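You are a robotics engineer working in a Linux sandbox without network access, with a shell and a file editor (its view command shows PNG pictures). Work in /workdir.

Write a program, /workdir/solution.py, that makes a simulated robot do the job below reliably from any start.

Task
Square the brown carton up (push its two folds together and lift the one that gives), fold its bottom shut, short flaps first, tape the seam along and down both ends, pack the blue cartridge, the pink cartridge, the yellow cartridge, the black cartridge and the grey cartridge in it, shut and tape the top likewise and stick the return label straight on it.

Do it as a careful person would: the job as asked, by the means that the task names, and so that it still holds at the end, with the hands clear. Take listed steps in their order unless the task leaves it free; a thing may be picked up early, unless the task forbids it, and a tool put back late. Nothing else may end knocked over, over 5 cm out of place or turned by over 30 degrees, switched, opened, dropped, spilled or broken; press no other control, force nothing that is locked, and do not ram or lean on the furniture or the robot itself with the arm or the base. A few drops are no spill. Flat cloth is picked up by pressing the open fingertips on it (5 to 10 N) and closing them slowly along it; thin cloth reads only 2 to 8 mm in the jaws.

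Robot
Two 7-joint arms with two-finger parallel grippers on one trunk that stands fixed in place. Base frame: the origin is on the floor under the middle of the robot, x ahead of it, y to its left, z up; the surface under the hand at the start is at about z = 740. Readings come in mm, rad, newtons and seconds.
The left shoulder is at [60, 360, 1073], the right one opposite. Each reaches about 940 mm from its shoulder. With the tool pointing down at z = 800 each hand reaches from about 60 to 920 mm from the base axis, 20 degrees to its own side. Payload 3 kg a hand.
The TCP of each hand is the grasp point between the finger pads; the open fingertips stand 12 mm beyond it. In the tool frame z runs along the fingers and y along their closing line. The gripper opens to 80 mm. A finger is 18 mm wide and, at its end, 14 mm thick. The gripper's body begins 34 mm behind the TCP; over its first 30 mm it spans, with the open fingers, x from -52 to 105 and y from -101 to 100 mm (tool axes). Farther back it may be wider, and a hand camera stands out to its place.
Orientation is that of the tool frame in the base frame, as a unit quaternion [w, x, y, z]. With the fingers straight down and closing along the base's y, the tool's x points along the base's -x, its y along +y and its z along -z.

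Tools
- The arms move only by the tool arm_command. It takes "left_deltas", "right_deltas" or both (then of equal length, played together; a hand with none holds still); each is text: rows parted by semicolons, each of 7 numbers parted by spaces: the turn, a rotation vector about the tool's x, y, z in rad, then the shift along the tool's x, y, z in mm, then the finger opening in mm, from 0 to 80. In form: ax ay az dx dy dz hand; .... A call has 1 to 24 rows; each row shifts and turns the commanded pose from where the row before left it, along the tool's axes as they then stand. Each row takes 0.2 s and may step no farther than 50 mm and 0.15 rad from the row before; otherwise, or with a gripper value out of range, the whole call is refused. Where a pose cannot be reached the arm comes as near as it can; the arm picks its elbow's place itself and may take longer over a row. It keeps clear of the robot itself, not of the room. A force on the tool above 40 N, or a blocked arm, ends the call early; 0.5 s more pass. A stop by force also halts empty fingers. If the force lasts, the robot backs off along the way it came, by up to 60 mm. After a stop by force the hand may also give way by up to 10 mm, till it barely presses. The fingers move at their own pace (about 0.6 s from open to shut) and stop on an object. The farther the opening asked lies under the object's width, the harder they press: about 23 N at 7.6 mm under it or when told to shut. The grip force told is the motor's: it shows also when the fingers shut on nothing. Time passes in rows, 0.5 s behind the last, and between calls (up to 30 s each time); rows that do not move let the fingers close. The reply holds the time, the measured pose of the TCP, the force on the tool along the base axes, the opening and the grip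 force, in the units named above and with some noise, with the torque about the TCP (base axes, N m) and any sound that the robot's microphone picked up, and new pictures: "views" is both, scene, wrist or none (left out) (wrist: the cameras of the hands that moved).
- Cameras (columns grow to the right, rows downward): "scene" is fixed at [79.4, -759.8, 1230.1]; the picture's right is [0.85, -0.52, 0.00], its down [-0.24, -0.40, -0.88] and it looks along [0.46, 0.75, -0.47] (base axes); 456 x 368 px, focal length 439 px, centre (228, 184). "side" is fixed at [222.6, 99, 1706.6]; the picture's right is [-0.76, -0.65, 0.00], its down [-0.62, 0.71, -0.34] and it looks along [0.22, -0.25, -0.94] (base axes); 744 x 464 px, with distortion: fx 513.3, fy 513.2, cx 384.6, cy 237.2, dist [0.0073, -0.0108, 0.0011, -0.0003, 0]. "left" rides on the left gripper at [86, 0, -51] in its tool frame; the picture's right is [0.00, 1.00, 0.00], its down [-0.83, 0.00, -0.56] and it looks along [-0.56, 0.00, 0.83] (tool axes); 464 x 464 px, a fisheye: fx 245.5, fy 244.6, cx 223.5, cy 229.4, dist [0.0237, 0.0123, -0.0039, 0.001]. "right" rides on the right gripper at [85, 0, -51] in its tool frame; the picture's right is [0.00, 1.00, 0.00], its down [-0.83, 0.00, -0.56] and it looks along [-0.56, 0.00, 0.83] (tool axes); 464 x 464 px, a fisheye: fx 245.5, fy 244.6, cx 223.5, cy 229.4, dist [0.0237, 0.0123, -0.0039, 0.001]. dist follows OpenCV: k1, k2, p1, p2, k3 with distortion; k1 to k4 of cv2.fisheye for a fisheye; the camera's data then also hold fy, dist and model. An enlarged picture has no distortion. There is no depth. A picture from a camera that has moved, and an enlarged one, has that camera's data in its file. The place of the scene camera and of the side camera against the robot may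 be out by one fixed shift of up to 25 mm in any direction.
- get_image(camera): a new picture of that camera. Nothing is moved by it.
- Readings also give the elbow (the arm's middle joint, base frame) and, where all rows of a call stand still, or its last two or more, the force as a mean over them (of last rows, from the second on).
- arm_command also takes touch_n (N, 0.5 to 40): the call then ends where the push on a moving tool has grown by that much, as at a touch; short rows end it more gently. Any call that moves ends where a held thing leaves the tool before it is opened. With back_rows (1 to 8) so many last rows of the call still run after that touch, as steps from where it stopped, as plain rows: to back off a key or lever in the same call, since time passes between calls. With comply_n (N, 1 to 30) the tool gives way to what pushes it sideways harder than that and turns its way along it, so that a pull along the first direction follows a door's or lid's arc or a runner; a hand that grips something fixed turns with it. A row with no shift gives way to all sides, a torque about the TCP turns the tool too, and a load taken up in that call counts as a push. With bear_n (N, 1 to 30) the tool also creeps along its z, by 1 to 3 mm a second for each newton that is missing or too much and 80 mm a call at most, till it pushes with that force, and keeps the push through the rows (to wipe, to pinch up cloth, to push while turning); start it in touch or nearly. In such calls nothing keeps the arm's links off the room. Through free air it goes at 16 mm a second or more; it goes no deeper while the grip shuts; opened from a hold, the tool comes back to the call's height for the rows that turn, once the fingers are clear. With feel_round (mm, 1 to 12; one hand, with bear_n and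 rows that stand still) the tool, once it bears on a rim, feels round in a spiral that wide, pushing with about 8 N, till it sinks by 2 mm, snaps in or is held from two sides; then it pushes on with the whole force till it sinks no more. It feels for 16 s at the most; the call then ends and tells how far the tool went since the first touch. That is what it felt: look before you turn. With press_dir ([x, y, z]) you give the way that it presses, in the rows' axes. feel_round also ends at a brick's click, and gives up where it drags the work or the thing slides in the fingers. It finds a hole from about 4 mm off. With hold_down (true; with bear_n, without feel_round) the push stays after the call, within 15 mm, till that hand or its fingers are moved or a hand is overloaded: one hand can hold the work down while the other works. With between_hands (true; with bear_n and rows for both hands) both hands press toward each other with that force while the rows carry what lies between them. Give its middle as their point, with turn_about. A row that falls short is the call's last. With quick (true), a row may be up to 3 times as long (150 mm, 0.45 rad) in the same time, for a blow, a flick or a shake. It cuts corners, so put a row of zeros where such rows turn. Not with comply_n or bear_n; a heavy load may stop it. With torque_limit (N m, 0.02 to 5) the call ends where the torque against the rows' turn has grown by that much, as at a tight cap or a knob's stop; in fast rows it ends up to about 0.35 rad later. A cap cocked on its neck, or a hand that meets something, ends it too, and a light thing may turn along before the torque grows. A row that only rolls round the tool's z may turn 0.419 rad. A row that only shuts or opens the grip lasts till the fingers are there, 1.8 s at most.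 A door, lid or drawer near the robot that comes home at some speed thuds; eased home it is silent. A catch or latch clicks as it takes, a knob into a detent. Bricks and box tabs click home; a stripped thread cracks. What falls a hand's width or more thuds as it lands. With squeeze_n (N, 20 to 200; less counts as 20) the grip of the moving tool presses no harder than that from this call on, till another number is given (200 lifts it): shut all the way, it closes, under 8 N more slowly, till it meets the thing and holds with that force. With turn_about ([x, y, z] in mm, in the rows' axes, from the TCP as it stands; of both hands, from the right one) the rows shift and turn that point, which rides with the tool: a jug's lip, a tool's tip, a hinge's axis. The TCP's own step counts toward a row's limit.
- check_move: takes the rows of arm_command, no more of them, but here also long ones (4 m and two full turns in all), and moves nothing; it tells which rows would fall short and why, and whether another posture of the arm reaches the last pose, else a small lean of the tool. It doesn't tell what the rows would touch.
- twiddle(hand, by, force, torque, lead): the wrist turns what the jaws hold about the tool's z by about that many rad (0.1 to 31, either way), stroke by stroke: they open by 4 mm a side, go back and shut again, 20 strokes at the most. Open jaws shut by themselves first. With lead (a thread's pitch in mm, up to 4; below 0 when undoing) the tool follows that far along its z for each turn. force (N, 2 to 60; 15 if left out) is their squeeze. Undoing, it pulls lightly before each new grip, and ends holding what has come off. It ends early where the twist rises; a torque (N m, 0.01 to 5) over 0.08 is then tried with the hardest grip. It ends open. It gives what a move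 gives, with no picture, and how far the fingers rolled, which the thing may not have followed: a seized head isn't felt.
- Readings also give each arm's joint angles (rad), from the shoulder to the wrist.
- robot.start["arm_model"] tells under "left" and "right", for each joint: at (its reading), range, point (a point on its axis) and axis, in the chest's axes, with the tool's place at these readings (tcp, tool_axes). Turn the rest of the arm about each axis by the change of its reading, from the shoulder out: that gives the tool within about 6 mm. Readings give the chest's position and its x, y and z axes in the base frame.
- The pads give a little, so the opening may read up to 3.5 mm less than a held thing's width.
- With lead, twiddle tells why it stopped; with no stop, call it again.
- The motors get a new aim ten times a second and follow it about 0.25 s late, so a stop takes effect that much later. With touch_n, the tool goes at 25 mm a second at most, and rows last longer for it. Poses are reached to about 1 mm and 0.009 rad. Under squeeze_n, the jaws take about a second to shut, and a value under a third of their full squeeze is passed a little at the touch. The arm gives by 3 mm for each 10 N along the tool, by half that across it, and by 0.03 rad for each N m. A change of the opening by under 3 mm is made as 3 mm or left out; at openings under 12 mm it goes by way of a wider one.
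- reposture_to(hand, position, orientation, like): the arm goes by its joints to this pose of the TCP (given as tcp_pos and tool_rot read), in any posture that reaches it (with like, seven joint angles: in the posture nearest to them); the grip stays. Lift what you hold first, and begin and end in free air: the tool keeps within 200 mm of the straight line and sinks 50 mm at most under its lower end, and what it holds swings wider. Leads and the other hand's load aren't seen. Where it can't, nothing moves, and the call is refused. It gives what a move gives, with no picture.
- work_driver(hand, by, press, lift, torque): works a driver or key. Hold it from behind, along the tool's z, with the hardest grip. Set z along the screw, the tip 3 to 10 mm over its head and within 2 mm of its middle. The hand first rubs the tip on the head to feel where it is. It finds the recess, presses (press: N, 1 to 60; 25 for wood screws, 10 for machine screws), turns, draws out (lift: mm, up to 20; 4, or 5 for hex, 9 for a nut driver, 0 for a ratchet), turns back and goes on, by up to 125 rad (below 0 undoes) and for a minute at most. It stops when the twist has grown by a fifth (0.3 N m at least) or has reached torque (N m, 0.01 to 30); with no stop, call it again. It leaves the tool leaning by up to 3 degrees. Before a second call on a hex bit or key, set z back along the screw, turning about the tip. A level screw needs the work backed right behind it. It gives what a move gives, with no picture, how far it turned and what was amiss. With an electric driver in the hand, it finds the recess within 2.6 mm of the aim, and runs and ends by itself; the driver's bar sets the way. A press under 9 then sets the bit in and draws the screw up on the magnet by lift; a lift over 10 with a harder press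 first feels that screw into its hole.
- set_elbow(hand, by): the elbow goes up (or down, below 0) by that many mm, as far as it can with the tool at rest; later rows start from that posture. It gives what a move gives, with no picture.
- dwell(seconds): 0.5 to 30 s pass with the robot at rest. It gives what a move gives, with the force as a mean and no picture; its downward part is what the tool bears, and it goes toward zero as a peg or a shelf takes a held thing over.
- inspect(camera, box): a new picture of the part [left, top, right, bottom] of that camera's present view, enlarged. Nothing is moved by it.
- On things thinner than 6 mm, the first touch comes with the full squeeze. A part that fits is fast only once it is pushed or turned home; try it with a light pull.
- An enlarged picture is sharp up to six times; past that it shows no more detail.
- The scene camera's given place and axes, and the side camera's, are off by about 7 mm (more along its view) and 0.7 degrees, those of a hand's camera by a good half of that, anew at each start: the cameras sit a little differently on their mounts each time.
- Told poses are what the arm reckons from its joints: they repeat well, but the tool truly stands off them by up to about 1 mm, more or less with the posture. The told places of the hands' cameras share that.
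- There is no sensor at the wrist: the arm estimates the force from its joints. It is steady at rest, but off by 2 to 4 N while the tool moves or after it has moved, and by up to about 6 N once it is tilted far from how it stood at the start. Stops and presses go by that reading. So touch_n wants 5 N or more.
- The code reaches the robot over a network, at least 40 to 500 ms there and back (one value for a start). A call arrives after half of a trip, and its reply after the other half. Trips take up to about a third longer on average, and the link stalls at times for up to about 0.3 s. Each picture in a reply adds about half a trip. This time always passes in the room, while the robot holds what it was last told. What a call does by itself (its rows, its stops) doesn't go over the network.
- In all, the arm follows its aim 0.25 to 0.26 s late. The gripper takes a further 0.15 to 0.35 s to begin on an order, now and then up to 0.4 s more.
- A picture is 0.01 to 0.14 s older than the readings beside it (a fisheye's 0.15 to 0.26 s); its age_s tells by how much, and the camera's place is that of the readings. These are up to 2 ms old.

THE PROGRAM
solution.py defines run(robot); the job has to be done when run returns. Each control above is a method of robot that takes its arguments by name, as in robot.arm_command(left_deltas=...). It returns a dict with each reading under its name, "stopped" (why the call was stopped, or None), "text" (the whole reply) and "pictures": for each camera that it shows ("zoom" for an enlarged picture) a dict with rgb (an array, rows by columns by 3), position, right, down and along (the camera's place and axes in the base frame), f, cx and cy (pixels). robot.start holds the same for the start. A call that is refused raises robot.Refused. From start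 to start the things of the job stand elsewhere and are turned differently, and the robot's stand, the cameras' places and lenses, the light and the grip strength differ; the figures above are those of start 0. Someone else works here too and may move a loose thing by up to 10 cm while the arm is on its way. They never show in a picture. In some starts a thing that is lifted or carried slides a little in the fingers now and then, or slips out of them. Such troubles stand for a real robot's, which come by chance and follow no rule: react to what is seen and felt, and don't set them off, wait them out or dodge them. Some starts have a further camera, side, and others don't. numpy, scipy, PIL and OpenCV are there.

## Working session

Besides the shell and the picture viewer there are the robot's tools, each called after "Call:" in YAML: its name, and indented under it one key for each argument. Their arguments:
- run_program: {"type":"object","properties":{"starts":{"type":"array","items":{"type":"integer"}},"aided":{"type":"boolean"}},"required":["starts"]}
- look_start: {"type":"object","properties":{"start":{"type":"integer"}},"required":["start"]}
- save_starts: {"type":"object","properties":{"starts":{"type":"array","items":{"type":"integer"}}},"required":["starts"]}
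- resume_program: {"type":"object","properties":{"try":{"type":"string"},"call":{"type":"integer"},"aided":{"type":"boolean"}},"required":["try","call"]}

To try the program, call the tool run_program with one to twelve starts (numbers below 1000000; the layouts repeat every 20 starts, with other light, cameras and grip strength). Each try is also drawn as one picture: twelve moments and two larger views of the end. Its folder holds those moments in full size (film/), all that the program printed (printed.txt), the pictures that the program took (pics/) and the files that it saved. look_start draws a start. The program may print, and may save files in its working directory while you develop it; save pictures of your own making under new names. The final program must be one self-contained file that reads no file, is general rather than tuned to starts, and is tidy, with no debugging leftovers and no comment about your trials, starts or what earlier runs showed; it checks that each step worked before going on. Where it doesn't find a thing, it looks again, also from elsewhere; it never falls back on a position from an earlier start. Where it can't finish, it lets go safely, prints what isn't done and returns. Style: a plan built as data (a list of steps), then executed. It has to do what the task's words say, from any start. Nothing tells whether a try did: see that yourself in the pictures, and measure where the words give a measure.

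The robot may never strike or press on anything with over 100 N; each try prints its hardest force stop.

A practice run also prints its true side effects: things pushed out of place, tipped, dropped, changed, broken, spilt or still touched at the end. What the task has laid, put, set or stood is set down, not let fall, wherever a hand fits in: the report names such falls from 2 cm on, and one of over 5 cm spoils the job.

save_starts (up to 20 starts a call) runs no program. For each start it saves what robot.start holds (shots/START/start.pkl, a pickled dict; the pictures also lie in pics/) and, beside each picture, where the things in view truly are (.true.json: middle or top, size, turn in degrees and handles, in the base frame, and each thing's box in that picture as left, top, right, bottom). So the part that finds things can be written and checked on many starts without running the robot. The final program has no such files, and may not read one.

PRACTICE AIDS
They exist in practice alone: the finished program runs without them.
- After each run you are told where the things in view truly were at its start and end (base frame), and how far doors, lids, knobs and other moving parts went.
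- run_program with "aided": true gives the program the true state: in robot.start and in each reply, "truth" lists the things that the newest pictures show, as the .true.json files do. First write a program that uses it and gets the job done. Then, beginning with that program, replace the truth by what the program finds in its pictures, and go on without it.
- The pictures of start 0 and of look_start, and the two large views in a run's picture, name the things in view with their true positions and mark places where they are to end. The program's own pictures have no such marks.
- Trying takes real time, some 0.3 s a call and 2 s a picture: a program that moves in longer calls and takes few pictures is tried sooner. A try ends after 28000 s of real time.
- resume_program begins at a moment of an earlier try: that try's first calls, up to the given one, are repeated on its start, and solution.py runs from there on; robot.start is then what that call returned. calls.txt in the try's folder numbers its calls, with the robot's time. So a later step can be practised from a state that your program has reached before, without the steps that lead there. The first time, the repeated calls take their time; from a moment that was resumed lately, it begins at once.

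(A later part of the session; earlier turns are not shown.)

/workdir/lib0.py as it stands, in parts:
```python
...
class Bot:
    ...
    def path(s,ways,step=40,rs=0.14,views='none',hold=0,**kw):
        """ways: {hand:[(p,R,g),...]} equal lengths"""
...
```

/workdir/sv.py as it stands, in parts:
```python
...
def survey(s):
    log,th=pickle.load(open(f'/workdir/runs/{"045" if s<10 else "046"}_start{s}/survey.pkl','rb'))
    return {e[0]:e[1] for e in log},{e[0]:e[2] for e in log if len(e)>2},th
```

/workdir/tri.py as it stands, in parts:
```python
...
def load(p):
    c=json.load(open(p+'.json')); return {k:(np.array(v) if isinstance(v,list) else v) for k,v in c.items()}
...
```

```bash
cd /workdir && for n in 16 19 22 24 26 28; do echo "#### exp$n"; cat exp$n.py; done; cat sv.py bik.py tri.py mont.py last.sh lz.sh
```

```text
#### exp16
def run(robot):
    b=Bot(robot); b.grip={'left':60.,'right':60.}; b.verbose=False
    C=np.array([480,-179.5,921.]); d=hz(200); zt=hz(110)
    def G(s,z,lean=10):
        R=Rax(np.cross(Z,d),lean)@frame(zt,x=Z); return C+d*s+Z*z-R@np.array([-169,-32,1.]),R
    a=hz(-10); g=np.array([421.6,-520,770])+54*a
    b.go('right',g+Z*50,None,45); b.go('right',g,step=15); b.go('right',g=0,hold=4); b.by('right',Z*30,step=8); b.by('right',Z*270,step=30)
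    RL=frame(-Z*np.cos(.7)-d*np.sin(.7),x=-d)
    def hold(al,dz=0):
        al*=D2R; return tip(C+d*95+Z*(56*np.cos(al)+3.5*np.sin(al)-4+dz),RL,-8,0,11),RL,min(80,2*(75-56*np.sin(al)+3.5*np.cos(al)))
    repose(b,'left',*hold(41,120)[:2]); b.go('left',*hold(41,10))
    b.path({'left':[hold(t) for t in range(41,91,4)]+[hold(90,-4)]},step=5,hold=3); tr(robot,b,which='bottom')
    b.verbose=2
    b.go('right',*G(-145,70),hold=3); robot.get_image(camera='left')
    b.go('right',*G(-138,-45),step=15,hold=3)
    for s in (-128,-125,-122): b.go('right',*G(s,-45),step=4,hold=3)
    look_at(robot,'side',C-d*100,4)
    for z in (-25,-5): b.go('right',*G(-122,z),step=4,hold=3)
    look_at(robot,'side',C-d*100,4)
    b.path({'right':[G(-112-10*np.cos(t),-2+10*np.sin(t)) for t in np.linspace(0,np.pi/2,6)]},hold=3)
    for s in (-90,-60): b.go('right',*G(s,8),step=5,hold=3)
    look_at(robot,'side',C-d*100,4)
    look_at(robot,'scene',C-d*100,4)
    th=tr(robot,b,('side','left'),which='bottom'); print(list(th))
#### exp19
def run(robot):
    b=Bot(robot); b.grip={'left':38.,'right':0.}; b.verbose=2
    C=np.array([479.5,-179.5,921.]); d=hz(200); zt=hz(110)
    def G(s,z,lean=5):
        R=Rax(np.cross(Z,d),lean)@frame(zt,x=Z); return C+d*s+Z*z-R@np.array([-169,-32,1.]),R
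    b.go('right',*G(-128,-45),step=4,hold=3)
    b.go('right',*G(-121,-45),step=3,hold=3)
    b.go('right',*G(-121,-12),step=5,hold=3)
    b.path({'right':[G(-110-11*np.cos(t),11*np.sin(t)) for t in np.linspace(0,np.pi/2,6)]+[G(-100,9.5),G(10,9.5)]},step=8,hold=3)
    b.verbose=False
    b.by('left',Z*30,step=10)
    RL=frame(-Z*.5-zt*.866,x=Z); S=lambda dz,lat=58:(tip(C+d*20+zt*lat+Z*dz,RL,-8,0,11),RL,60)
    b.by('left',zt*170+Z*40)
    b.path({'left':[S(60,130),S(20)]}); b.go('left',*S(0),step=5,hold=3)
    b.verbose=2
    b.go('right',*G(95,9.5),step=8,hold=3)
    b.go('right',*G(105,9.5,55),rs=.08,hold=3)
    b.path({'right':[G(110+12.5*np.sin(t),-2+12*np.cos(t),55) for t in np.linspace(0,np.pi/2,6)[1:]]},hold=3)
    for z in (-20,-55): b.go('right',*G(122.5,z,55),step=5,hold=3)
    look_at(robot,'side',C+d*100,4)
    for ln in (45,40,35):
        b.go('right',*G(122.5+(55-ln)*.0,-55,ln),rs=.03,hold=3); print(b.last['text'][-200:] if 'sound' in b.last['text'] else '')
    look_at(robot,'side',C+d*100,4)
    b.go('right',*G(160,-55,35),step=5,hold=3)
    look_at(robot,'side',C+d*100,4)
    b.go('right',*G(160,60,10),step=15,hold=3); b.go('right',*G(160,60,10)); b.by('right',-zt*200)
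    look_at(robot,'scene',C+d*100,4)
    b.verbose=False
    b.by('left',Z*100); p,R=cam_pose(C-d*220+Z*130,C-d*113-Z*30,zt); repose(b,'left',p,R); zoom(robot,'left',2)
    th=tr(robot,b,('side','left'),which='bottom'); print(list(th))
#### exp22
def run(robot):
    b=Bot(robot); b.grip={'left':38.,'right':0.}; b.verbose=False
    C=np.array([479.5,-179.5,921.]); d=hz(200); zt=hz(110)
    def G(s,z,lean=5):
        R=Rax(np.cross(Z,d),lean)@frame(zt,x=Z); return C+d*s+Z*z-R@np.array([-169,-32,1.]),R
    def go(s,z,ln=-40,**k):
        b.go('right',*G(s,z,ln),step=4,hold=4,**k); p,R=b.pose('right'); r=p+R@np.array([-169,-32,1.])-C; F=b.F('right')
        print('%.1f %.1f %d | roller %.1f %.1f  F %.1f %.1f T %.2f g %.1f'%(s,z,ln,r@d,r[2],F@d,F[2],b.T('right')@zt,b.last['right_grip_width']),b.F('left'))
    b.by('left',-Z*3)
    b.go('right',*G(-140,30,-40)); b.go('right',*G(-135,-45,-40),step=15)
    for s,z in((-135,-45),(-127,-45),(-124,-45),(-121,-45),(-121,-35),(-121,-25),(-121,-15)): go(s,z)
    go(-150,-15)
    look_at(robot,'side',C-d*120,6); robot.get_image(camera='right')
    go(-150,40)
    look_at(robot,'side',C-d*120,6); robot.get_image(camera='right');robot.get_image(camera='left')
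#### exp24
def run(robot):
    b=Bot(robot); b.grip={'left':38.,'right':0.}; b.verbose=False
    C=np.array([479.5,-179.5,921.]); d=hz(200); zt=hz(110)
    def G(s,z,lean=5):
        R=Rax(np.cross(Z,d),lean)@frame(zt,x=Z); return C+d*s+Z*z+zt*6-R@np.array([-169,-32,1.]),R
    def go(s,z,ln=0,say=True,**k):
        b.go('right',*G(s,z,ln),step=5,hold=4 if say else 0,**k); p,R=b.pose('right'); r=p+R@np.array([-169,-32,1.])-C; F=b.F('right')
        if say: print('%.1f %.1f %d | roller %.1f %.1f  F %.1f %.1f T %.2f g %.1f'%(s,z,ln,r@d,r[2],F@d,F[2],b.T('right')@zt,b.last['right_grip_width']))
    b.by('left',-Z*5)
    b.go('right',*G(-140,30,0)); b.go('right',*G(-135,-70,0),step=15)
    for ln,s in ((0,-122.5),(-10,-122.5),(-20,-122.5),(-30,-123)):
        go(-135,-70,ln,False); go(s,-70,ln); go(s,-55,ln); go(-150,-55,ln,False); look_at(robot,'side',C-d*130-Z*30,6)
    go(-123,-55,-30,False); go(-123,-20,-30); go(-135,25,-30,False)
    for ln,s in ((-40,-75),(-33,-50),(-26,-25),(-19,0)):
        go(s,25,ln,False); go(s,11,ln); go(s+15,11,ln); go(s+15,30,-10,False); look_at(robot,'side',C-d*60,5)
#### exp26
import pickle
def run(robot):
    b=Bot(robot); b.verbose=False; log=[('start',robot.start['pictures'])]; th={}
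    def note(name,r):
        log.append((name,r['pictures'],{h:b.pose(h) for h in HANDS}))
        for t in r.get('truth',[]): th[t['name']]=t
    note('s',robot.start)
    T={'right':np.array([600,-300,740.]),'left':np.array([600,100,740.])}
    for k,(yaw,back,up) in enumerate(((0,280,500),(50,280,450),(0,20,480),(-50,280,450))):
        w={h:[cam_pose(T[h]-back*hz(yaw)+up*Z,T[h],-hz(yaw+90)*-1)+(80,)] for h in HANDS}
        note('v%d'%k,b.path(w,views='wrist',hold=1,step=50,rs=.15))
    b.path({h:[(T[h]+[-150,0,400],DOWN,80)] for h in HANDS},step=50,rs=.15)
    b.by('right',[0,-200,0]); note('g0',robot.get_image(camera='right')); note('g1',zoom(robot,'right',2.2,cy=170))
    g=th.get('green tape gun'); l=th.get('return label'); c=th.get('yellow cartridge')
    if g:
        a=hz(g['yaw']); P=np.array(g['centre'])-30*a-17*np.cross(Z,a); P[2]=930
        P2=np.array(c['centre']); P2[2]=930
        note('g2',b.path({'right':[(P,frame(-Z,x=-a),80)],'left':[(P2-[60,0,0],DOWN,80)]},views='wrist',hold=1))
    P=np.array(l['centre']); a=hz(l['yaw']+90); P=P-60*a; P[2]=930
    note('l',b.go('left',P,frame(-Z,x=-a),views='wrist',hold=1))
    pickle.dump((log,th),open('survey.pkl','wb'))
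    print({n:(t['centre'],t['yaw']) for n,t in th.items() if n in('green tape gun','carton leaflet')})
#### exp28
def run(robot):
    b=Bot(robot); b.verbose=True
    L=np.array([496,255,815.]); a=hz(-25); s=np.cross(Z,a)
    def P(al,z,eps,g): return L+a*al+Z*z,frame(a*np.cos(eps*D2R)-Z*np.sin(eps*D2R),x=-s),g
    def see():
        look_at(robot,'scene',L,5); r=robot.get_image(camera='left'); print([(t['centre'],t['yaw'],t['tilt'],t['foot_top_z']) for t in r['truth'] if 'label' in t['name']])
    repose(b,'left',*P(-70,120,60,30)[:2],then=[P(-45,0,60,30)[:2]])
    b.go('left',*P(-65,25,60,40)); b.go('left',*P(-46,3,60,40),step=8,hold=2); see()
    for g in (20,10,0): b.go('left',g=g,hold=4); see()
    b.go('left',*P(-46,15,60,0),step=4,hold=2); see()
    b.go('left',*P(-36,45,60,0),step=4,hold=2); see()
    b.go('left',*P(-16,110,60,0),step=8,hold=2); see()
import pickle,numpy as np
def survey(s):
    log,th=pickle.load(open(f'/workdir/runs/{"045" if s<10 else "046"}_start{s}/survey.pkl','rb'))
    return {e[0]:e[1] for e in log},{e[0]:e[2] for e in log if len(e)>2},th
from lib0 import *
class BArm:
    def __init__(s,h):
        m=ARM[h]; chest=np.array([0,0,1073.])
        s.at=np.array(m['at']); s.pt=np.array(m['point'])+chest; s.ax=np.array([unit(a) for a in m['axis']])
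        s.tcp=np.array(m['tcp'])+chest; s.R=np.array(m['tool_axes']).T; s.lo,s.hi=np.array(m['range']).T
        s.K=np.array([np.cross(np.eye(3),a) for a in s.ax]); s.KK=s.K@s.K
    def fk(s,q):
        n=len(q); R=np.tile(np.eye(3),(n,1,1)); t=np.zeros((n,3)); pts=[];axs=[]; a=(q-s.at)[...,None,None]
        Rs=np.eye(3)+np.sin(a)*s.K+(1-np.cos(a))*s.KK
        for i in range(7):
            pts.append(R@s.pt[i]+t); axs.append(R@s.ax[i]); R=R@Rs[:,i]; t=pts[-1]-R@s.pt[i]
        return R@s.tcp+t,R@s.R,np.stack(pts,1),np.stack(axs,1)
    def cost(s,q):
        near=np.maximum(0,.6-(q-s.lo))-np.maximum(0,.6-(s.hi-q)); g=-6*near; g[:,2]+=q[:,2]*.2
        return 3*(near**2).sum(1)+.1*q[:,2]**2,g
    def ik(s,p,R,q,it=40):
        for k in range(it):
            P,RR,pts,axs=s.fk(q); e=np.c_[(p-P)/300,Rot.from_matrix(R@RR.transpose(0,2,1)).as_rotvec()]
            Jt=np.concatenate([np.cross(axs,P[:,None]-pts)/300,axs],2); J=Jt.transpose(0,2,1); Ji=Jt@np.linalg.inv(J@Jt+1e-3*np.eye(6))
            dq=(Ji@e[...,None]-(k<it-4)*.25*(np.eye(7)-Ji@J)@s.cost(q)[1][...,None])[...,0]
            q=np.clip(q+dq*np.minimum(1,.4/(np.abs(dq).max(1,keepdims=True)+1e-9)),s.lo+.02,s.hi-.02)
        return q,s.cost(q)[0]+100*np.linalg.norm(e,axis=1),pts
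def segd(P,a,b):
    d=b-a; t=np.clip(((P-a)*d).sum(-1)/((d*d).sum(-1)+1e-9),0,1); return np.linalg.norm(P-a-t[...,None]*d,axis=-1)
import json,numpy as np,cv2
def load(p):
    c=json.load(open(p+'.json')); return {k:(np.array(v) if isinstance(v,list) else v) for k,v in c.items()}
def ray(c,u,v):
    x=(u-c['cx'])/c['f']; y=(v-c['cy'])/c.get('fy',c['f'])
    if c.get('model')=='fisheye':
        x,y=cv2.fisheye.undistortPoints(np.array([[[x,y]]],float),np.eye(3),np.array(c['dist'],float))[0,0]
    d=x*c['right']+y*c['down']+c['along']; return d/np.linalg.norm(d)
def onz(c,u,v,z):
    d=ray(c,u,v); return c['position']+d*(z-c['position'][2])/d[2]
def tri(obs):
    A=np.zeros((3,3));b=np.zeros(3)
    for c,u,v in obs:
        d=ray(c,u,v);P=np.eye(3)-np.outer(d,d);A+=P;b+=P@c['position']
    p=np.linalg.solve(A,b)
    return p,[round(float(np.linalg.norm(np.cross(p-c['position'],ray(c,u,v)))),1) for c,u,v in obs]
def proj(c,P):
    d=np.atleast_2d(P)-c['position']; x=d@c['right'];y=d@c['down'];z=d@c['along']
    if c.get('model')=='fisheye':
        r=np.hypot(x,y);t=np.arctan2(r,z);k=c['dist'];td=t*(1+k[0]*t**2+k[1]*t**4+k[2]*t**6+k[3]*t**8);s=td/np.maximum(r,1e-9)
        return np.c_[c['cx']+c['f']*x*s,c['cy']+c['fy']*y*s]
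    return np.c_[c['cx']+c['f']*x/z,c['cy']+c.get('fy',c['f'])*y/z]
import sys,cv2,numpy as np
def mont(files,out,cols=3,w=None,label=True):
    ims=[cv2.imread(f) for f in files]
    H=max(i.shape[0] for i in ims); W=max(i.shape[1] for i in ims)
    if w: H=int(H*w/W); W0=W; W=w
    cells=[]
    for f,i in zip(files,ims):
        if w: 
            s=min(W/i.shape[1],H/i.shape[0]); i=cv2.resize(i,None,fx=s,fy=s,interpolation=cv2.INTER_AREA if s<1 else cv2.INTER_CUBIC)
        c=np.zeros((H,W,3),np.uint8); i=i[:H,:W]; c[:i.shape[0],:i.shape[1]]=i
        if label: cv2.putText(c,f.split('/')[-1][:-4],(3,14),0,0.45,(0,255,255),1)
        cells.append(c)
    while len(cells)%cols: cells.append(np.zeros((H,W,3),np.uint8))
    cv2.imwrite(out,np.vstack([np.hstack(cells[i:i+cols]) for i in range(0,len(cells),cols)]))
if __name__=='__main__':
    mont(sys.argv[4:],sys.argv[1],int(sys.argv[2]),int(sys.argv[3]) or None)
#!/bin/bash
# last.sh N cols width : montage of the last N pictures of the newest run
d=$(ls -d runs/* | tail -1); python3 mont.py v/m.png ${2:-3} ${3:-560} $(ls $d/pics/*.png | tail -$1); tail -1 $d/calls.txt
#!/bin/bash
d=$(ls -d runs/* | tail -1); python3 mont.py v/m.png ${2:-3} ${3:-560} $(ls $d/pics/*.png | grep -v -e side -e scene| tail -$1); tail -${4:-1} $d/calls.txt | sed 's/arm_command/a/;s/get_image/g/;s/inspect/i/;s/ [0-9.]* s//' | tr '\n' ';'
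```

```bash
cd /workdir && for n in 2 6; do echo "#### exp$n"; cat exp$n.py; done; ls start0/pics; python3 - <<'E'
import json
t=json.load(open('/workdir/start0/pics/000_side.true.json')) if __import__('os').path.exists('/workdir/start0/pics/000_side.true.json') else json.load(open(__import__('glob').glob('/workdir/shots/0/pics/*side.true.json')[0]))
for x in (t if isinstance(t,list) else t.get('things',t)): print(x)
E
```

```text
#### exp2
def run(robot):
    b=Bot(robot)
    O=np.array([444,-182,740.]); a=-102*D2R; u=np.array([np.cos(a),np.sin(a),0]); w=np.cross(Z,u)
    RL=frame(-Z,x=-u); RR=frame(-Z,x=u)
    P=lambda uu,z,ww=0:O+u*uu+w*ww+Z*z
    def tip(p,R,x=0,y=0,z=12): return p-R@np.array([x,y,z])
    b.verbose=False
    b.path({'left':[(P(-128,120),RL,50)],'right':[(P(280,120),RR,50)]})
    b.path({'left':[(P(-128,14),)],'right':[(P(280,14),)]},step=20)
    b.path({'left':[(P(-107,14),)],'right':[(P(258,14),)]},step=3,hold=2)
    b.go('right',P(258,26),step=2,hold=2)
    b.verbose=True
    for th,pre,tau in [(12,12,0),(20,6,0),(30,3,0),(40,2,0),(50,2,10),(60,2,20),(70,2,28),(78,2,28)]:
        sh=150*(1-np.cos(th*D2R))+min(50,max(0,th-30)*2.5)*(th<65)+ (th>=65)*20
        R=Rax(w,-tau)@RL
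        b.path({'left':[(tip(P(-110+sh+pre/2,2+18*np.sin(tau*D2R)),R,-9,0,12),R)],'right':[(P(110+9+sh+150*np.cos(th*D2R)-pre/2,7+150*np.sin(th*D2R)),)]},step=4,hold=3)
        if th>45: b.truth('scene')
    b.verbose=False
    b.by('left',-u*85,step=5,hold=3); b.truth('scene')
    b.by('left',Z*200)
    b.by('right',Z*100);  b.truth('side')
#### exp6
def run(robot):
    b=Bot(robot); b.grip={'left':50.,'right':16.}
    a=-102*D2R; u=np.array([np.cos(a),np.sin(a),0]); w=np.cross(Z,u)
    def tip(p,R,x=0,y=0,z=12): return p-R@np.array([x,y,z])
    g=16
    def V(th,pre,lift=0):
        e=60*D2R
        RV=frame(-(u*np.cos(e)+Z*np.sin(e)),x=-w); up=np.sign(RV[:,1]@(-u))
        t=th*D2R; r=150-pre
        uc=110+r*np.cos(t); zc=5+r*np.sin(t)
        d=g/np.sin(e) if th<60 else g*np.sin(e)+g*np.cos(e)/np.tan(t)
        return tip(O+u*(uc-d)+Z*(zc+lift),RV,0,up*g/2,12),RV,g
    O=np.array([429,-260,740.])
    b.verbose=False
    b.go('left',[450,100,1000])
    th=100
    for mx in (130,136,142,148):
        b.path({'right':[V(t,4) for t in np.arange(th,111,5)]},step=5,hold=2); print(b.F('right')); b.truth('scene')
        p=V(120,0)[0]; p[2]=V(mx,0)[0][2]
        b.go('right',p,step=5,hold=2); print(b.F('right')); b.truth('scene')
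        b.go('right',V(100,-12)[0],step=4,hold=2);  b.truth('scene')
        c=b.things['brown carton']['centre']; O=np.array([c[0],c[1],740.]); th=b.things['right wall']['now']
        if mx<148:
            b.by('right',Z*20); b.go('right',*V(th,-20)); b.go('right',*V(th,4),step=4,hold=2); print(b.F('right')); b.truth('scene')
000_left.json
000_left.png
000_right.json
000_right.png
000_scene.json
000_scene.png
000_side.json
000_side.png
{'name': 'brown carton', 'centre': [444.0, -182.0, 742.0], 'size': [220.0, 101.0, 4.0], 'yaw': -102.0, 'tilt': 0, 'foot_top_z': [740.0, 743.0]}
{'name': 'blue cartridge', 'centre': [345.0, 84.0, 764.0], 'size': [88.0, 24.0, 40.0], 'yaw': -92.0, 'tilt': 0, 'foot_top_z': [744.0, 784.0], 'box': [315, 340, 359, 385]}
{'name': 'brown carton inside', 'top': [400.0, -173.0, 818.0], 'size': [208.0, 138.0], 'yaw': -102.0}
{'name': 'pink cartridge', 'centre': [400.0, 80.0, 764.0], 'size': [88.0, 24.0, 40.0], 'yaw': -97.0, 'tilt': 0, 'foot_top_z': [744.0, 784.0], 'box': [293, 319, 339, 362]}
{'name': 'yellow cartridge', 'centre': [456.0, 77.0, 764.0], 'size': [88.0, 24.0, 40.0], 'yaw': -93.0, 'tilt': 0, 'foot_top_z': [744.0, 784.0], 'box': [273, 297, 318, 341]}
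{'name': 'black cartridge', 'centre': [512.0, 73.0, 764.0], 'size': [88.0, 24.0, 40.0], 'yaw': -91.0, 'tilt': 0, 'foot_top_z': [744.0, 784.0], 'box': [253, 276, 298, 321]}
{'name': 'grey cartridge', 'centre': [568.0, 69.0, 764.0], 'size': [88.0, 24.0, 40.0], 'yaw': -96.0, 'tilt': 0, 'foot_top_z': [744.0, 784.0], 'box': [233, 257, 279, 299]}
{'name': 'return label', 'centre': [496.0, 255.0, 815.0], 'size': [64.0, 100.0, 0.0], 'yaw': -115.0, 'tilt': 0, 'foot_top_z': [814.0, 816.0], 'box': [174, 342, 228, 413]}
{'name': 'label feeder', 'centre': [526.0, 241.0, 777.0], 'size': [120.0, 118.0, 75.0], 'yaw': -115.0, 'tilt': 0, 'foot_top_z': [740.0, 815.0], 'box': [153, 314, 248, 404]}
{'name': 'brown carton left top flap', 'centre': [534.0, -165.0, 748.0], 'handles': [[564.0, -171.0, 748.0]], 'moves': 'turns', 'axis': [0.2, 0.98, -0.03], 'pivot': [497.0, -157.0, 748.0], 'now': 0.0, 'shut_open': [90.0, 0.0], 'box': [314, 172, 393, 241]}
{'name': 'brown carton front top flap', 'centre': [531.0, -200.0, 742.0], 'handles': [[560.0, -206.0, 742.0]], 'moves': 'turns', 'axis': [-0.2, -0.98, 0.0], 'pivot': [494.0, -192.0, 742.0], 'now': 0.0, 'shut_open': [90.0, 0.0], 'box': [314, 171, 394, 239]}
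{'name': 'brown carton left wall', 'centre': [451.0, -148.0, 748.0], 'moves': 'turns', 'axis': [-0.98, 0.2, 0.0], 'pivot': [436.0, -221.0, 749.0], 'now': 2.0, 'shut_open': [90.0, 0.0], 'box': [334, 199, 423, 278]}
{'name': 'brown carton back top flap', 'centre': [501.0, -347.0, 751.0], 'handles': [[530.0, -353.0, 751.0]], 'moves': 'turns', 'axis': [0.2, 0.98, 0.0], 'pivot': [463.0, -339.0, 751.0], 'now': 0.0, 'shut_open': [90.0, 0.0], 'box': [372, 116, 474, 195]}
{'name': 'brown carton back wall', 'centre': [414.0, -329.0, 751.0], 'moves': 'turns', 'axis': [-0.98, 0.2, 0.0], 'pivot': [392.0, -437.0, 749.0], 'now': 178.0, 'shut_open': [90.0, 0.0], 'box': [393, 139, 507, 235]}
{'name': 'brown carton right top flap', 'centre': [490.0, -381.0, 744.0], 'handles': [[519.0, -387.0, 744.0]], 'moves': 'turns', 'axis': [-0.2, -0.98, 0.03], 'pivot': [453.0, -373.0, 744.0], 'now': -0.0, 'shut_open': [90.0, 0.0]}
{'name': 'brown carton left bottom flap', 'centre': [368.0, -131.0, 748.0], 'handles': [[334.0, -148.0, 749.0]], 'moves': 'turns', 'axis': [-0.2, -0.98, 0.03], 'pivot': [405.0, -138.0, 748.0], 'now': 0.0, 'shut_open': [90.0, 0.0], 'box': [364, 234, 446, 307]}
```

View /workdir/start0/pics/000_side.png

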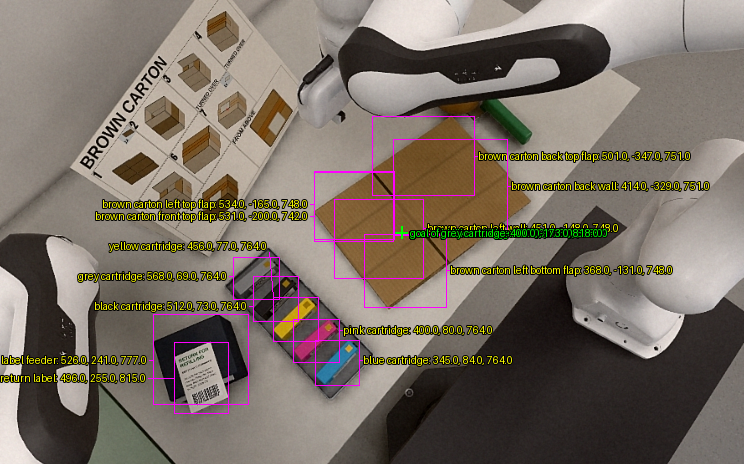

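```bash
cd /workdir && for n in 3 4 5 7; do echo "#### exp$n"; cat exp$n.py; done; ls runs | tr '\n' ' '; for r in 015 016 021; do echo "## $r"; cat runs/${r}_start0/printed.txt | cut -c1-170 | head -40; done; head -5 runs/021_start0/calls.txt; ls runs/021_start0
```

```text
#### exp3
def run(robot):
    b=Bot(robot); b.verbose=False; b.grip['right']=0
    O=np.array([444,-182,740.]); a=-102*D2R; u=np.array([np.cos(a),np.sin(a),0]); w=np.cross(Z,u)
    P=lambda uu,z,ww=0:O+u*uu+w*ww+Z*z
    b.by('right',Z*30)
    b.verbose=2
    RO=np.array([-183,-34,-2.]); R0=frame(-u,x=Z)
    def gun(c,phi,**kw):
        R=Rax(-u,phi)@R0; b.go('right',np.array(c)-R@RO,R,**kw)
    for phi,x0,x1 in[(-20,0,-70),(-20,90,0)]:
        gun(P(-35,60,x0),phi,hold=3)
        gun(P(-35,30,x0),phi)
        gun(P(-35,12,x0),phi,step=2,hold=3)
        gun(P(-35,12,(x0+x1)/2),phi,step=5,hold=3)
        gun(P(-35,12,x1),phi,step=5,hold=3)
        gun(P(-35,45,x1),phi,step=5,hold=3)
        gun(P(-35,145,x1),phi,step=10,hold=3)
        look_at(robot,'side',P(-35,10,0),4)
    b.by('right',[0,-200,100]); b.truth('side')
    print([t['name'] for t in b.things.values()])
#### exp4
def run(robot):
    b=Bot(robot); b.verbose=True
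    P=np.array([480,-150,1000.])
    b.go('right',P,DOWN,80)
    p,R=cam_pose(np.array([480,250,1040.]),P+Z*40,[1,0,0]); b.go('left',p,R)
    look_at(robot,'left',P+Z*50+[-20,0,0],2.6)
    b.go('right',P,Rax(Z,90)@DOWN,80)
    look_at(robot,'left',P+Z*50,2.6)
    look_at(robot,'left',P+Z*15,6)
    b.go('right',g=0,hold=3)
    look_at(robot,'left',P+Z*15,6)
    b.go('right',P,Rax([1,0,0],90)@DOWN,80)
    look_at(robot,'left',P+[-20,0,0],2.6)
    b.go('right',P,DOWN,80)
    look_at(robot,'left',P+Z*15,6)
#### exp5
def run(robot):
    b=Bot(robot); b.grip={'left':50.,'right':50.}
    O=np.array([444,-182,740.]); a=-102*D2R; u=np.array([np.cos(a),np.sin(a),0]); w=np.cross(Z,u)
    for i in range(2):
        b.last=robot.dwell(seconds=20); print(b.F('left'),b.F('right'))
    b.truth('scene')
    for i in range(5):
        b.by('left',-u*20,step=5,hold=3); b.truth('scene')
    robot.dwell(seconds=20); b.truth('scene')
#### exp7
def run(robot):
    b=Bot(robot); b.grip={'left':50.,'right':16.}
    a=-102*D2R; u=np.array([np.cos(a),np.sin(a),0]); w=np.cross(Z,u)
    O=np.array([429,-260,740.]); P=lambda uu,ww,z:O+u*uu+w*ww+Z*z
    R=frame(w*np.cos(30*D2R)-Z*np.sin(30*D2R),x=-Z)
    T=lambda uu,ww,z:P(uu,ww,z)-R[:,2]*12
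    b.by('right',-Z*5-u*4,step=2,hold=2)
    b.verbose=False
    def tr(): 
        r=robot.get_image(camera='scene'); th={t['name'].replace('brown carton ',''):t for t in r['truth']}
        print(b.F('left'),th['brown carton']['centre'] if 'brown carton' in th else '',{''.join(w[:2] if i==0 else w[0] for i,w in enumerate(n.split())):t['now'] for n,t in th.items() if 'now' in t and ('bottom' in n or n=='right wall')})
    b.go('left',T(-200,-170,220),R,0)
    b.go('left',T(-150,-170,85)); b.go('left',T(-135,-105,85))
    def arc(t,r=58): return T(-108+r*np.sin(t*D2R)-15*max(0,np.cos(t*D2R)),-47-r*np.cos(t*D2R)-6*np.sin(t*D2R),85)
    for mx in (15,30,45,60):
        b.path({'left':[(arc(t),) for t in np.arange(0,mx+1,7.5)]},step=10,hold=2); tr()
        b.path({'left':[(arc(t),) for t in np.arange(mx,-1,-7.5)]},step=10,hold=2); tr()
    b.go('left',T(-150,-190,85)); b.go('left',T(-20,-190,180)); b.go('left',T(-20,-112,175))
    def arc2(t,r=60): return T(-20,-51-r*np.cos(t*D2R)-7*np.sin(t*D2R),153+8*np.cos(t*D2R)-r*np.sin(t*D2R))
    for mx in (15,30,45):
        b.path({'left':[(arc2(t),) for t in np.arange(0,mx+1,7.5)]},step=10,hold=2); tr()
        b.path({'left':[(arc2(t),) for t in np.arange(mx,-1,-7.5)]},step=10,hold=2); tr()
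002_start0 003_start0 004_start0 005_start0 006_start0 007_start0 008_start0 009_start0 010_start0 011_start0 012_start0 013_start0 014_start0 015_start0 016_start0 017_start0 018_start0 019_start0 020_start0 021_start0 022_start0 023_start0 024_start0 025_start0 026_start0 027_start0 028_start0 029_start0 030_start0 031_start0 032_start0 033_start0 034_start0 035_start0 036_start0 037_start0 038_start0 039_start0 040_start0 041_start0 042_start0 043_start0 044_start0 045_start0 045_start1 045_start2 045_start3 045_start4 045_start5 045_start6 045_start7 045_start8 045_start9 046_start10 046_start11 046_start12 046_start13 046_start14 046_start15 046_start16 046_start17 046_start18 046_start19 047_start0 048_start0 ## 015
[0.7 4.  0.5] [ 0.4 -1.9  0.5]
[0.7 4.1 0.6] [ 0.7 -1.8  0.4]
  T [414.0, -323.0, 743.0] -102.0 1 {'lew': 80.7, 'riw': 80.7, 'letf': 0.0, 'lebf': 0.0, 'ribf': -0.0, 'ritf': -0.0, 'baw': 99.4, 'babf': 0.0}
l [ 444.5 -179.2  757.7] e [-0.3  0.5  0.5] F [-1.4  1.9  1.4] g 49.9 
  T [418.0, -302.0, 746.0] -102.0 2 {'lew': 70.9, 'riw': 70.9, 'letf': 0.0, 'lebf': 0.0, 'ribf': -0.0, 'ritf': -0.0, 'baw': 109.1, 'babf': 0.0}
l [ 449.4 -160.1  758.3] e [0.5 0.1 1.1] F [0.5 0.8 0.9] g 50.1 
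  T [423.0, -281.0, 750.0] -102.0 4 {'lew': 59.3, 'riw': 59.3, 'letf': 0.0, 'lebf': 0.0, 'ribf': -0.0, 'ritf': -0.0, 'baw': 120.7, 'babf': 0.0}
l [ 453.1 -140.2  757.9] e [0.  0.4 0.7] F [-0.8  0.3  0.5] g 49.9 
  T [426.0, -265.0, 742.0] -102.0 0 {'lew': 33.5, 'baw': 146.5, 'riw': 33.5, 'letf': 0.0, 'lebf': 0.0, 'batf': 0.0, 'babf': 0.0, 'ritf': -0.0}
l [ 457.8 -120.5  758. ] e [0.6 0.5 0.8] F [-2.   0.6  0.3] g 49.9 
  T [426.0, -265.0, 742.0] -102.0 0 {'baw': 146.5, 'lew': 33.5, 'riw': 33.5, 'letf': 0.0, 'batf': 0.0, 'lebf': 0.0, 'babf': 0.0, 'ritf': -0.0}
l [ 461.8 -101.6  757.9] e [ 0.4 -0.1  0.7] F [-0.7 -0.1  0.2] g 49.9 
  T [426.0, -265.0, 742.0] -102.0 0 {'baw': 146.5, 'riw': 33.5, 'lew': 33.5, 'batf': 0.0, 'babf': 0.0, 'ritf': -0.0, 'ribf': -0.0, 'letf': 0.0}
  T [426.0, -265.0, 742.0] -102.0 0 {'baw': 146.5, 'riw': 33.5, 'lew': 33.5, 'batf': 0.0, 'babf': 0.0, 'ritf': -0.0, 'ribf': -0.0, 'letf': 0.0}
## 016
r [ 377.3 -490.2  832.2] e [-1.2 -1.5  0.6] F [-0.8 -4.2  2.1] g 16.6 
  T [428.0, -258.0, 742.0] -102.0 0 {'lew': 31.6, 'riw': 31.6, 'baw': 148.4, 'letf': 0.0, 'lebf': 0.0, 'ribf': -0.0, 'ritf': 0.0, 'babf': 0.0, 'batf': 0.0}
r [ 382.1 -472.4  855.9] e [-0.3 -2.2  1.1] F [-0.1 -5.5  3.4] g 16.9 
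  T [428.0, -258.0, 742.0] -102.0 0 {'lew': 43.2, 'riw': 43.2, 'baw': 136.8, 'letf': 0.0, 'lebf': 0.0, 'ribf': -0.0, 'ritf': 0.0, 'babf': 0.0, 'batf': 0.0, 'frtf': 0.1}
r [ 389.  -442.4  880.7] e [ 0.1 -2.8  3.1] F [-2.3 -8.8 10. ] g 17.2 
  T [429.0, -259.0, 742.0] -102.0 0 {'lew': 58.6, 'riw': 58.6, 'baw': 121.4, 'letf': 0.0, 'lebf': 0.0, 'ribf': -0.0, 'ritf': 0.0, 'babf': 0.0, 'batf': 0.0, 'frtf': 0.1}
r [ 393.9 -420.5  892.2] e [ 0.4 -2.5  4.7] F [-2.  -7.6 13. ] g 17.8 
  T [429.0, -260.0, 742.0] -102.0 0 {'lew': 68.6, 'riw': 68.5, 'letf': 0.0, 'lebf': 0.0, 'baw': 111.5, 'ribf': -0.0, 'ritf': 0.0, 'babf': 0.0, 'batf': 0.0, 'frtf': 0.1}
r [ 397.8 -402.1  898.2] e [ 0.4 -2.4  6. ] F [-1.7 -5.9 15.7] g 18.6 
  T [429.0, -260.0, 742.0] -102.0 0 {'lew': 76.5, 'riw': 76.5, 'letf': 0.0, 'lebf': 0.0, 'baw': 103.5, 'ribf': -0.0, 'ritf': 0.0, 'babf': 0.0, 'batf': 0.0, 'frtf': 0.1}
l [ 457.9 -113.8  796.3] e [-0.2 -0.  -0.1] F [-0.8  0.2 -0.1] g 49.9 
l [467.8 -64.9 896. ] e [-0.7 -0.  -0.4] F [-1.8  0.6  0.3] g 49.9 
  T [429.0, -260.0, 742.0] -102.0 0 {'riw': 76.4, 'baw': 103.6, 'ribf': -0.0, 'ritf': 0.0, 'lew': 76.4, 'babf': 0.0, 'batf': 0.0, 'lebf': 0.0, 'letf': 0.0}
r [ 404.  -373.3  901.9] e [ 0.7 -1.6  6.5] F [-2.2 -2.3 16.6] g 19.6 
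  T [429.0, -260.0, 742.0] -102.0 0 {'riw': 87.8, 'baw': 92.2, 'lew': 87.8, 'ribf': -0.0, 'ritf': 0.0, 'babf': 0.0, 'batf': 0.0, 'lebf': 0.0, 'letf': 0.0}
r [ 409.  -348.6  900.6] e [ 0.7 -0.3  7.4] F [-1.2  1.3 21.2] g 20.2 
  T [429.0, -260.0, 742.0] -102.0 0 {'riw': 97.8, 'lew': 97.8, 'baw': 82.2, 'ribf': -0.0, 'ritf': 0.0, 'lebf': 0.0, 'letf': 0.0, 'babf': 0.0, 'batf': 0.0}
r [ 404.4 -372.1  902.1] e [ 1.1 -0.4  4.7] F [ 0.7  0.5 12.9] g 19.2 
  T [429.0, -260.0, 742.0] -102.0 0 {'riw': 88.5, 'baw': 91.5, 'lew': 88.5, 'ribf': -0.0, 'ritf': 0.0, 'babf': 0.0, 'batf': 0.0, 'lebf': 0.0, 'letf': 0.0}
r [ 397.9 -395.3  896.8] e [-0.3  0.5 -0.3] F [1.  0.7 0.3] g 16.1 
  T [437.0, -223.0, 742.0] -103.0 0 {'baw': 136.7, 'riw': 43.3, 'babf': 0.0, 'batf': 0.0, 'ribf': -0.0, 'ritf': 0.0, 'lew': 43.3, 'lebf': 0.0}
r [ 393.2 -418.3  889.6] e [-0.1  0.7 -0.7] F [ 2.1 -0.9 -1.4] g 16.1 
  T [437.0, -223.0, 742.0] -103.0 0 {'baw': 136.7, 'riw': 43.3, 'ribf': -0.0, 'ritf': 0.0, 'babf': 0.0, 'batf': 0.0, 'lew': 43.3, 'lebf': 0.0}
r [ 387.7 -440.7  879.8] e [-0.9  0.3 -0.4] F [ 0.7  0.2 -1.7] g 16.1 
  T [437.0, -223.0, 742.0] -103.0 0 {'riw': 43.3, 'baw': 136.7, 'ribf': -0.0, 'ritf': 0.0, 'lew': 43.3, 'babf': 0.0, 'batf': 0.0, 'lebf': 0.0}
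r [ 383.4 -463.   866.3] e [-0.4  0.4 -0.3] F [0.4 0.7 0.2] g 16.1 
  T [437.0, -223.0, 742.0] -103.0 0 {'riw': 43.3, 'ribf': -0.0, 'ritf': 0.0, 'baw': 136.7, 'lew': 43.3, 'babf': 0.0, 'batf': 0.0, 'lebf': 0.0}
r [ 378.7 -486.2  851.7] e [-0.1  0.9 -0.5] F [-0.1  1.4 -0.8] g 16.1 
  T [437.0, -223.0, 742.0] -103.0 0 {'riw': 43.3, 'lew': 43.3, 'ritf': 0.0, 'ribf': -0.0, 'baw': 136.7, 'lebf': 0.0, 'letf': 0.0}
## 021
[-2.  -0.1  0.8] [ 1.8  5.4 18.7] [429.0, -260.0, 742.0] -102.0 0 lew=110.8 riw=110.8
[-2.1  1.2  0.3] [-1.2 -0.4  0. ] [427.0, -264.0, 742.0] -102.0 0 lew=133.7 riw=133.7
[-0.8  1.5 -0.1] [2.  0.8 1.2] [426.0, -272.0, 742.0] -102.0 0 lew=117.4 riw=117.4
[-0.1  1.6  0.3] [-2.3  5.7 20.6] [425.0, -277.0, 742.0] -102.0 0 lew=99.9 riw=99.9
l [ 258.6 -100.2 1040.1] e [0.3 0.8 0.1] F [ 0.1  1.3 -0.7] g 40.0 
l [ 269.1 -194.2  895.8] e [ 0.1  1.1 -0.2] F [-0.6  2.7 -1.1] g 40.0 
l [ 323.6 -206.   894.7] e [-0.1  1.  -0.3] F [-0.1  1.6 -1. ] g 40.0 
l [ 323.3 -206.6  896.2] e [-0.4  0.4  1.2] F [-1.5  3.2  2.8] g 3.4 
[-1.5  3.2  2.8] [-0.3  3.4 21. ] [426.0, -277.0, 742.0] -102.0 0 babf=-2.7 lew=100.0 riw=100.0
r [ 404.2 -368.4  907.7] e [-1.4  1.7 -6.7] F [ 1.   0.5 -0.4] g 16.3 
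r [ 364.3 -564.4 1007.7] e [ 0.3  1.3 -6.7] F [ 0.7  1.  -1.3] g 16.3 
[-0.7  2.6  2.1] [ 0.7  1.  -1.3] [426.0, -278.0, 742.0] -102.0 0 babf=-2.7 lew=100.0 riw=100.0
l [ 512.8 -206.1  989.2] e [ 0.8 -0.  -0.8] F [-0.7 -0.2 -0.7] g 3.3 
[-0.7 -0.2 -0.7] [ 0.3  0.  -1.1] [365.0, -178.0, 868.0] -102.0 88 lew=83.4 riw=83.4
l [ 512.8 -205.1  982.1] e [ 0.8  1.  12.1] F [-0.4  0.9  1.5] g 3.3 stopped in row 5 (left hand): the force on the tool changed by as much as was asked; the commanded po
[-0.4  0.9  1.5] [ 1.2  0.1 -0.9] [363.0, -175.0, 867.0] -102.0 90 lew=82.4 riw=82.4
l [ 512.7 -205.3  981.9] e [-0.1 -0.2 -0.2] F [-0.2  1.9  0.4] g 30.3 
l [ 511.8 -205.8 1062.4] e [-1.  -0.7  0.3] F [-0.4  0.6 -0.7] g 30.3 
[-0.4  0.6 -0.7] [ 1.1  0.4 -0.3] [363.0, -175.0, 866.0] -102.0 90 lew=82.2 riw=82.2
1 3.3 s arm_command
2 5.2 s arm_command
3 8.0 s arm_command
4 10.4 s arm_command
5 12.6 s arm_command
calls.txt
film
film.png
pics
printed.txt
solution.py
```

```bash
cd /workdir && sed -n '/^def run/,$p' runs/016_start0/solution.py; echo; sed -n '/^def run/,$p' runs/014_start0/solution.py | head -5; cat runs/014_start0/printed.txt | cut -c1-200; cat runs/013_start0/printed.txt | cut -c1-200 | head -30; cat runs/048_start0/calls.txt | head -12
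```

```text
def run(robot):
    b=Bot(robot); b.grip={'left':50.,'right':50.}
    O=np.array([426,-265,740.]); a=-102*D2R; u=np.array([np.cos(a),np.sin(a),0]); w=np.cross(Z,u)
    P=lambda uu,z,ww=0:O+u*uu+w*ww+Z*z
    def tip(p,R,x=0,y=0,z=12): return p-R@np.array([x,y,z])
    e=60*D2R; g=16
    RV=frame(-(u*np.cos(e)+Z*np.sin(e)),x=-w)
    up=np.sign(RV[2,1])
    def V(th,pre,lift=0):
        t=th*D2R; r=150-pre
        uc=110+r*np.cos(t); zc=3+r*np.sin(t)
        d=g/np.sin(e) if th<60 else g*np.sin(e)+g*np.cos(e)/np.tan(t)
        return tip(P(uc-d,zc+lift),RV,0,up*g/2,12)
    RL=Rax(w,-28)@frame(-Z,x=-u)
    b.verbose=False
    b.go('right',V(33.5,-15,60),RV,g)
    b.path({'left':[(tip(P(-111,10),RL,-9,0,12),RL)],'right':[(V(33.5,-10),)]},step=10)
    b.verbose=True
    for th,pre in [(33.5,1),(45,1),(60,2),(70,3),(78,4)]:
        b.go('right',V(th,pre),step=4,hold=2); b.truth('scene')
    b.by('left',-u*30+Z*40,step=10); b.by('left',-u*50+Z*100,step=20); b.truth('scene')
    for th,pre in [(90,4),(100,4)]:
        b.go('right',V(th,pre),step=4,hold=2); b.truth('scene')
    for th,pre in [(90,2),(80,0),(70,0),(60,-1),(50,-3),(40,-10)]:
        b.go('right',V(th,pre),step=6,hold=2); b.truth('scene')

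def run(robot):
    b=Bot(robot)
    O=np.array([444,-182,740.]); a=-102*D2R; u=np.array([np.cos(a),np.sin(a),0]); w=np.cross(Z,u)
    RL=frame(-Z,x=-u); RR=frame(-Z,x=u)
    P=lambda uu,z,ww=0:O+u*uu+w*ww+Z*z
l [471.4 -65.  753.8] e [ 5.2 12.3 -0.2] er [ 1.1 -0.1  0.1] F [ 5.  29.1  7. ] g 49.9 
l [468.7 -71.5 753.4] e [ 1.9  3.2 -0.6] F [ 7.9 36.5  5.4] g 49.9 
r [ 387.1 -447.2  778.8] e [-2.2 -7.9  0.6] F [ -6.4 -32.7   3.6] g 50.1 
l [466.8 -76.8 753.4] e [ 0.6  0.6 -0.6] F [ 7.4 30.6  4.1] g 49.9 
r [ 387.4 -448.5  799.4] e [-1.3 -6.3  1.1] F [ -5.  -26.3   5.9] g 50.1 
l [464.8 -87.3 753.4] e [ 0.5 -0.6 -0.6] F [ 5.7 28.2  3.3] g 49.9 
r [ 388.4 -448.5  824.4] e [ 0.  -4.8  2.4] F [ -5.2 -21.8   9.4] g 50.1 
l [ 456.3 -125.8  752.9] e [ 0.3 -0.4 -1.1] F [ 6.5 27.  -0.6] g 49.9 
r [ 384.  -471.9  847.9] e [ 0.9 -3.3  4.5] F [ -5.3 -20.   14.4] g 50.1 
l [ 453.  -137.8  753. ] e [ 5.6 28.2 -2.4] er [ 6.7 -1.5  0.6] F [ 0.4  2.2 -1. ] g 50.1 stopped in row 5 (right hand): the force on the tool passed its limit at 40 N (the readings are from after the
r [ 382.6 -478.5  853.3] e [ 4.7 14.6 -8.6] F [ 0.  -2.7  0.3] g 50.1 stopped in row 5 (right hand): the force on the tool passed its limit at 40 N (the readings are from after the stop); the commande
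  T [429.0, -256.0, 745.0] -102.0 2 {'lew': 43.5, 'riw': 43.5, 'letf': 0.0, 'lebf': 0.0, 'ribf': -0.0, 'ritf': -0.0, 'baw': 136.5, 'frtf': 0.1}
l [ 443.3 -186.4  756.9] e [ 0.  -1.   0.5] F [ 1.6  3.1 -1.4] g 49.9 
r [ 378.2 -493.   876.8] e [ 0.3  0.1 -0.1] F [ 0.6 -0.8  1.3] g 49.9 
  T [418.0, -307.0, 746.0] -102.0 1 {'lew': 64.1, 'riw': 64.1, 'letf': 0.0, 'lebf': 0.0, 'ribf': -0.0, 'ritf': -0.0, 'baw': 115.9, 'babf': 0.0}
l [ 444.6 -179.6  756.8] e [-0.2 -1.4 -0. ] F [-0.5  1.8 -1.5] g 49.9 
r [ 384.3 -464.2  887.9] e [ 0.2 -0.5 -0.1] F [-0.8 -2.6 -0.3] g 49.9 
  T [419.0, -301.0, 747.0] -101.0 2 {'lew': 74.2, 'riw': 74.2, 'letf': 0.0, 'lebf': 0.0, 'ribf': -0.0, 'ritf': -0.0, 'baw': 105.8, 'babf': 0.0}
l [ 440.5 -199.4  757.2] e [-0.1 -1.5  0.4] F [0.5 4.  0.2] g 49.9 
r [ 384.5 -464.7  893.8] e [ 0.4 -1.   0.1] F [ 0.6 -2.2  0.6] g 49.9 
  T [414.0, -323.0, 743.0] -102.0 1 {'lew': 80.7, 'riw': 80.7, 'letf': 0.0, 'lebf': 0.0, 'ribf': -0.0, 'ritf': -0.0, 'baw': 99.3, 'babf': 0.0}
  T [426.0, -260.0, 742.0] -102.0 0 {'lew': 31.2, 'baw': 148.8, 'riw': 31.2, 'letf': 0.0, 'lebf': 0.0, 'batf': 0.0, 'babf': 0.0, 'ritf': 0.2}
  T [426.0, -260.0, 742.0] -102.0 0 {'baw': 148.8, 'lew': 31.2, 'batf': 0.0, 'babf': 0.0, 'riw': 31.2, 'letf': 0.0, 'lebf': 0.0, 'ritf': 0.2}
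r [ 479.6 -150.   999.7] e [-0.4  0.  -0.3] F [0.5 0.1 1.1] g 80.0 
l [ 480.1  160.2 1081.5] e [ 0.1  0.2 -0. ] F [-0.8  3.7 -0.7] g 80.0 
r [ 480.1 -150.4 1000.2] e [ 0.1 -0.4  0.2] F [ 0.2  0.5 -0.2] g 80.0 
r [ 480.  -150.3 1000.2] e [ 0.  -0.3  0.2] F [ 0.1  0.5 -0.1] g 0.0 
r [ 480.5 -150.8 1000.6] e [ 0.5 -0.8  0.6] F [ 0.   3.3 -2.4] g 79.5 
r [ 479.8 -150.6  999.7] e [-0.2 -0.6 -0.3] F [-0.3 -0.7 -0.2] g 79.5 
1 2.9 s reposture_to
2 4.3 s arm_command
3 6.3 s arm_command
4 6.6 s get_image
5 7.0 s inspect
6 7.3 s get_image
7 9.6 s arm_command
8 9.9 s get_image
9 10.3 s inspect
10 10.7 s get_image
11 17.4 s arm_command
12 17.7 s get_image
```

```bash
cd /workdir && python3 - <<'E'
from sv import *
import numpy as np
for s in range(20):
    pics,poses,th=survey(s)
    c=th['brown carton']; g=th.get('green tape gun'); l=th['return label']; lf=th.get('carton leaflet'); b=th['blue cartridge']; gr=th['grey cartridge']
    a=np.radians(c['yaw']); m=np.array(c['centre'][:2])+75*np.array([np.cos(a),np.sin(a)])
    f=lambda t:(int(t['centre'][0]),int(t['centre'][1]),int(t['yaw'])) if t else None
    print(s,'flat',m.round().astype(int).tolist(),int(c['yaw']),'gun',f(g),'lab',f(l),'leaf',f(lf),'b',f(b),'g',f(gr))
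print(list(th))
E
```

```text
0 flat [428, -255] -102 gun (508, -518, -10) lab (496, 255, -115) leaf (828, -72, -74) b (345, 84, -92) g (568, 69, -96)
1 flat [479, -311] -95 gun (444, -669, 14) lab (462, 137, -78) leaf (809, -245, -81) b (367, -19, -90) g (590, -29, -94)
2 flat [518, -266] -105 gun (550, -558, -11) lab (484, 176, -82) leaf (843, -199, -105) b (393, 29, -92) g (616, 14, -96)
3 flat [631, -287] -105 gun None lab (646, 187, -84) leaf None b (564, 48, -90) g (788, 40, -94)
4 flat [566, -243] -92 gun (574, -569, -26) lab (536, 235, -96) leaf None b (461, 77, -91) g (684, 67, -95)
5 flat [530, -388] -93 gun (510, -695, -27) lab (452, 94, -101) leaf (878, -279, -82) b (394, -69, -87) g (618, -66, -91)
6 flat [533, -268] -80 gun (560, -569, -4) lab (557, 213, -114) leaf None b (448, 23, -93) g (671, 5, -97)
7 flat [567, -295] -83 gun (537, -548, -18) lab (565, 171, -87) leaf None b (457, 18, -92) g (681, 3, -96)
8 flat [430, -304] -118 gun (437, -622, 10) lab (408, 146, -94) leaf (759, -382, -99) b (440, -8, -87) g (664, -3, -91)
9 flat [530, -246] -76 gun (568, -565, 7) lab (482, 180, -81) leaf (878, -210, -77) b (439, 30, -87) g (663, 35, -91)
10 flat [431, -281] -76 gun (495, -587, 0) lab (404, 202, -100) leaf (794, -246, -89) b (320, 30, -93) g (543, 12, -97)
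11 flat [476, -293] -69 gun (502, -624, -3) lab (458, 146, -95) leaf (861, -165, -105) b (376, -25, -85) g (599, -15, -89)
12 flat [440, -257] -87 gun (456, -619, 12) lab (470, 183, -79) leaf (783, -204, -91) b (389, 5, -86) g (613, 15, -90)
13 flat [465, -148] -75 gun (443, -483, -22) lab (417, 284, -84) leaf (811, -105, -105) b (353, 143, -93) g (576, 125, -97)
14 flat [541, -238] -88 gun (540, -571, 23) lab (570, 178, -71) leaf (906, -271, -80) b (462, 34, -87) g (686, 37, -91)
15 flat [439, -301] -107 gun (450, -633, -12) lab (408, 129, -82) leaf (809, -299, -105) b (343, -17, -88) g (567, -17, -92)
16 flat [670, -282] -97 gun None lab (620, 195, -99) leaf None b (549, 44, -94) g (772, 22, -98)
17 flat [534, -240] -103 gun (527, -561, -2) lab (532, 188, -90) leaf (916, -266, -102) b (482, 30, -83) g (705, 50, -87)
18 flat [486, -235] -112 gun (496, -515, -7) lab (513, 210, -74) leaf (842, -234, -103) b (570, 42, 90) g (346, 50, 86)
19 flat [451, -221] -109 gun (501, -524, -6) lab (422, 231, -95) leaf (801, -193, -95) b (345, 84, -92) g (568, 68, -96)
['brown carton', 'blue cartridge', 'brown carton inside', 'pink cartridge', 'yellow cartridge', 'black cartridge', 'grey cartridge', 'return label', 'label feeder', 'carton leaflet', 'brown carton left top flap', 'brown carton front top flap', 'brown carton left wall', 'brown carton back top flap', 'cartridge tray', 'brown carton back wall', 'brown carton back bottom flap', 'brown carton right bottom flap', 'green tape gun', 'brown carton left bottom flap', 'brown carton front bottom flap', 'brown carton right top flap', 'brown carton right wall']
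```

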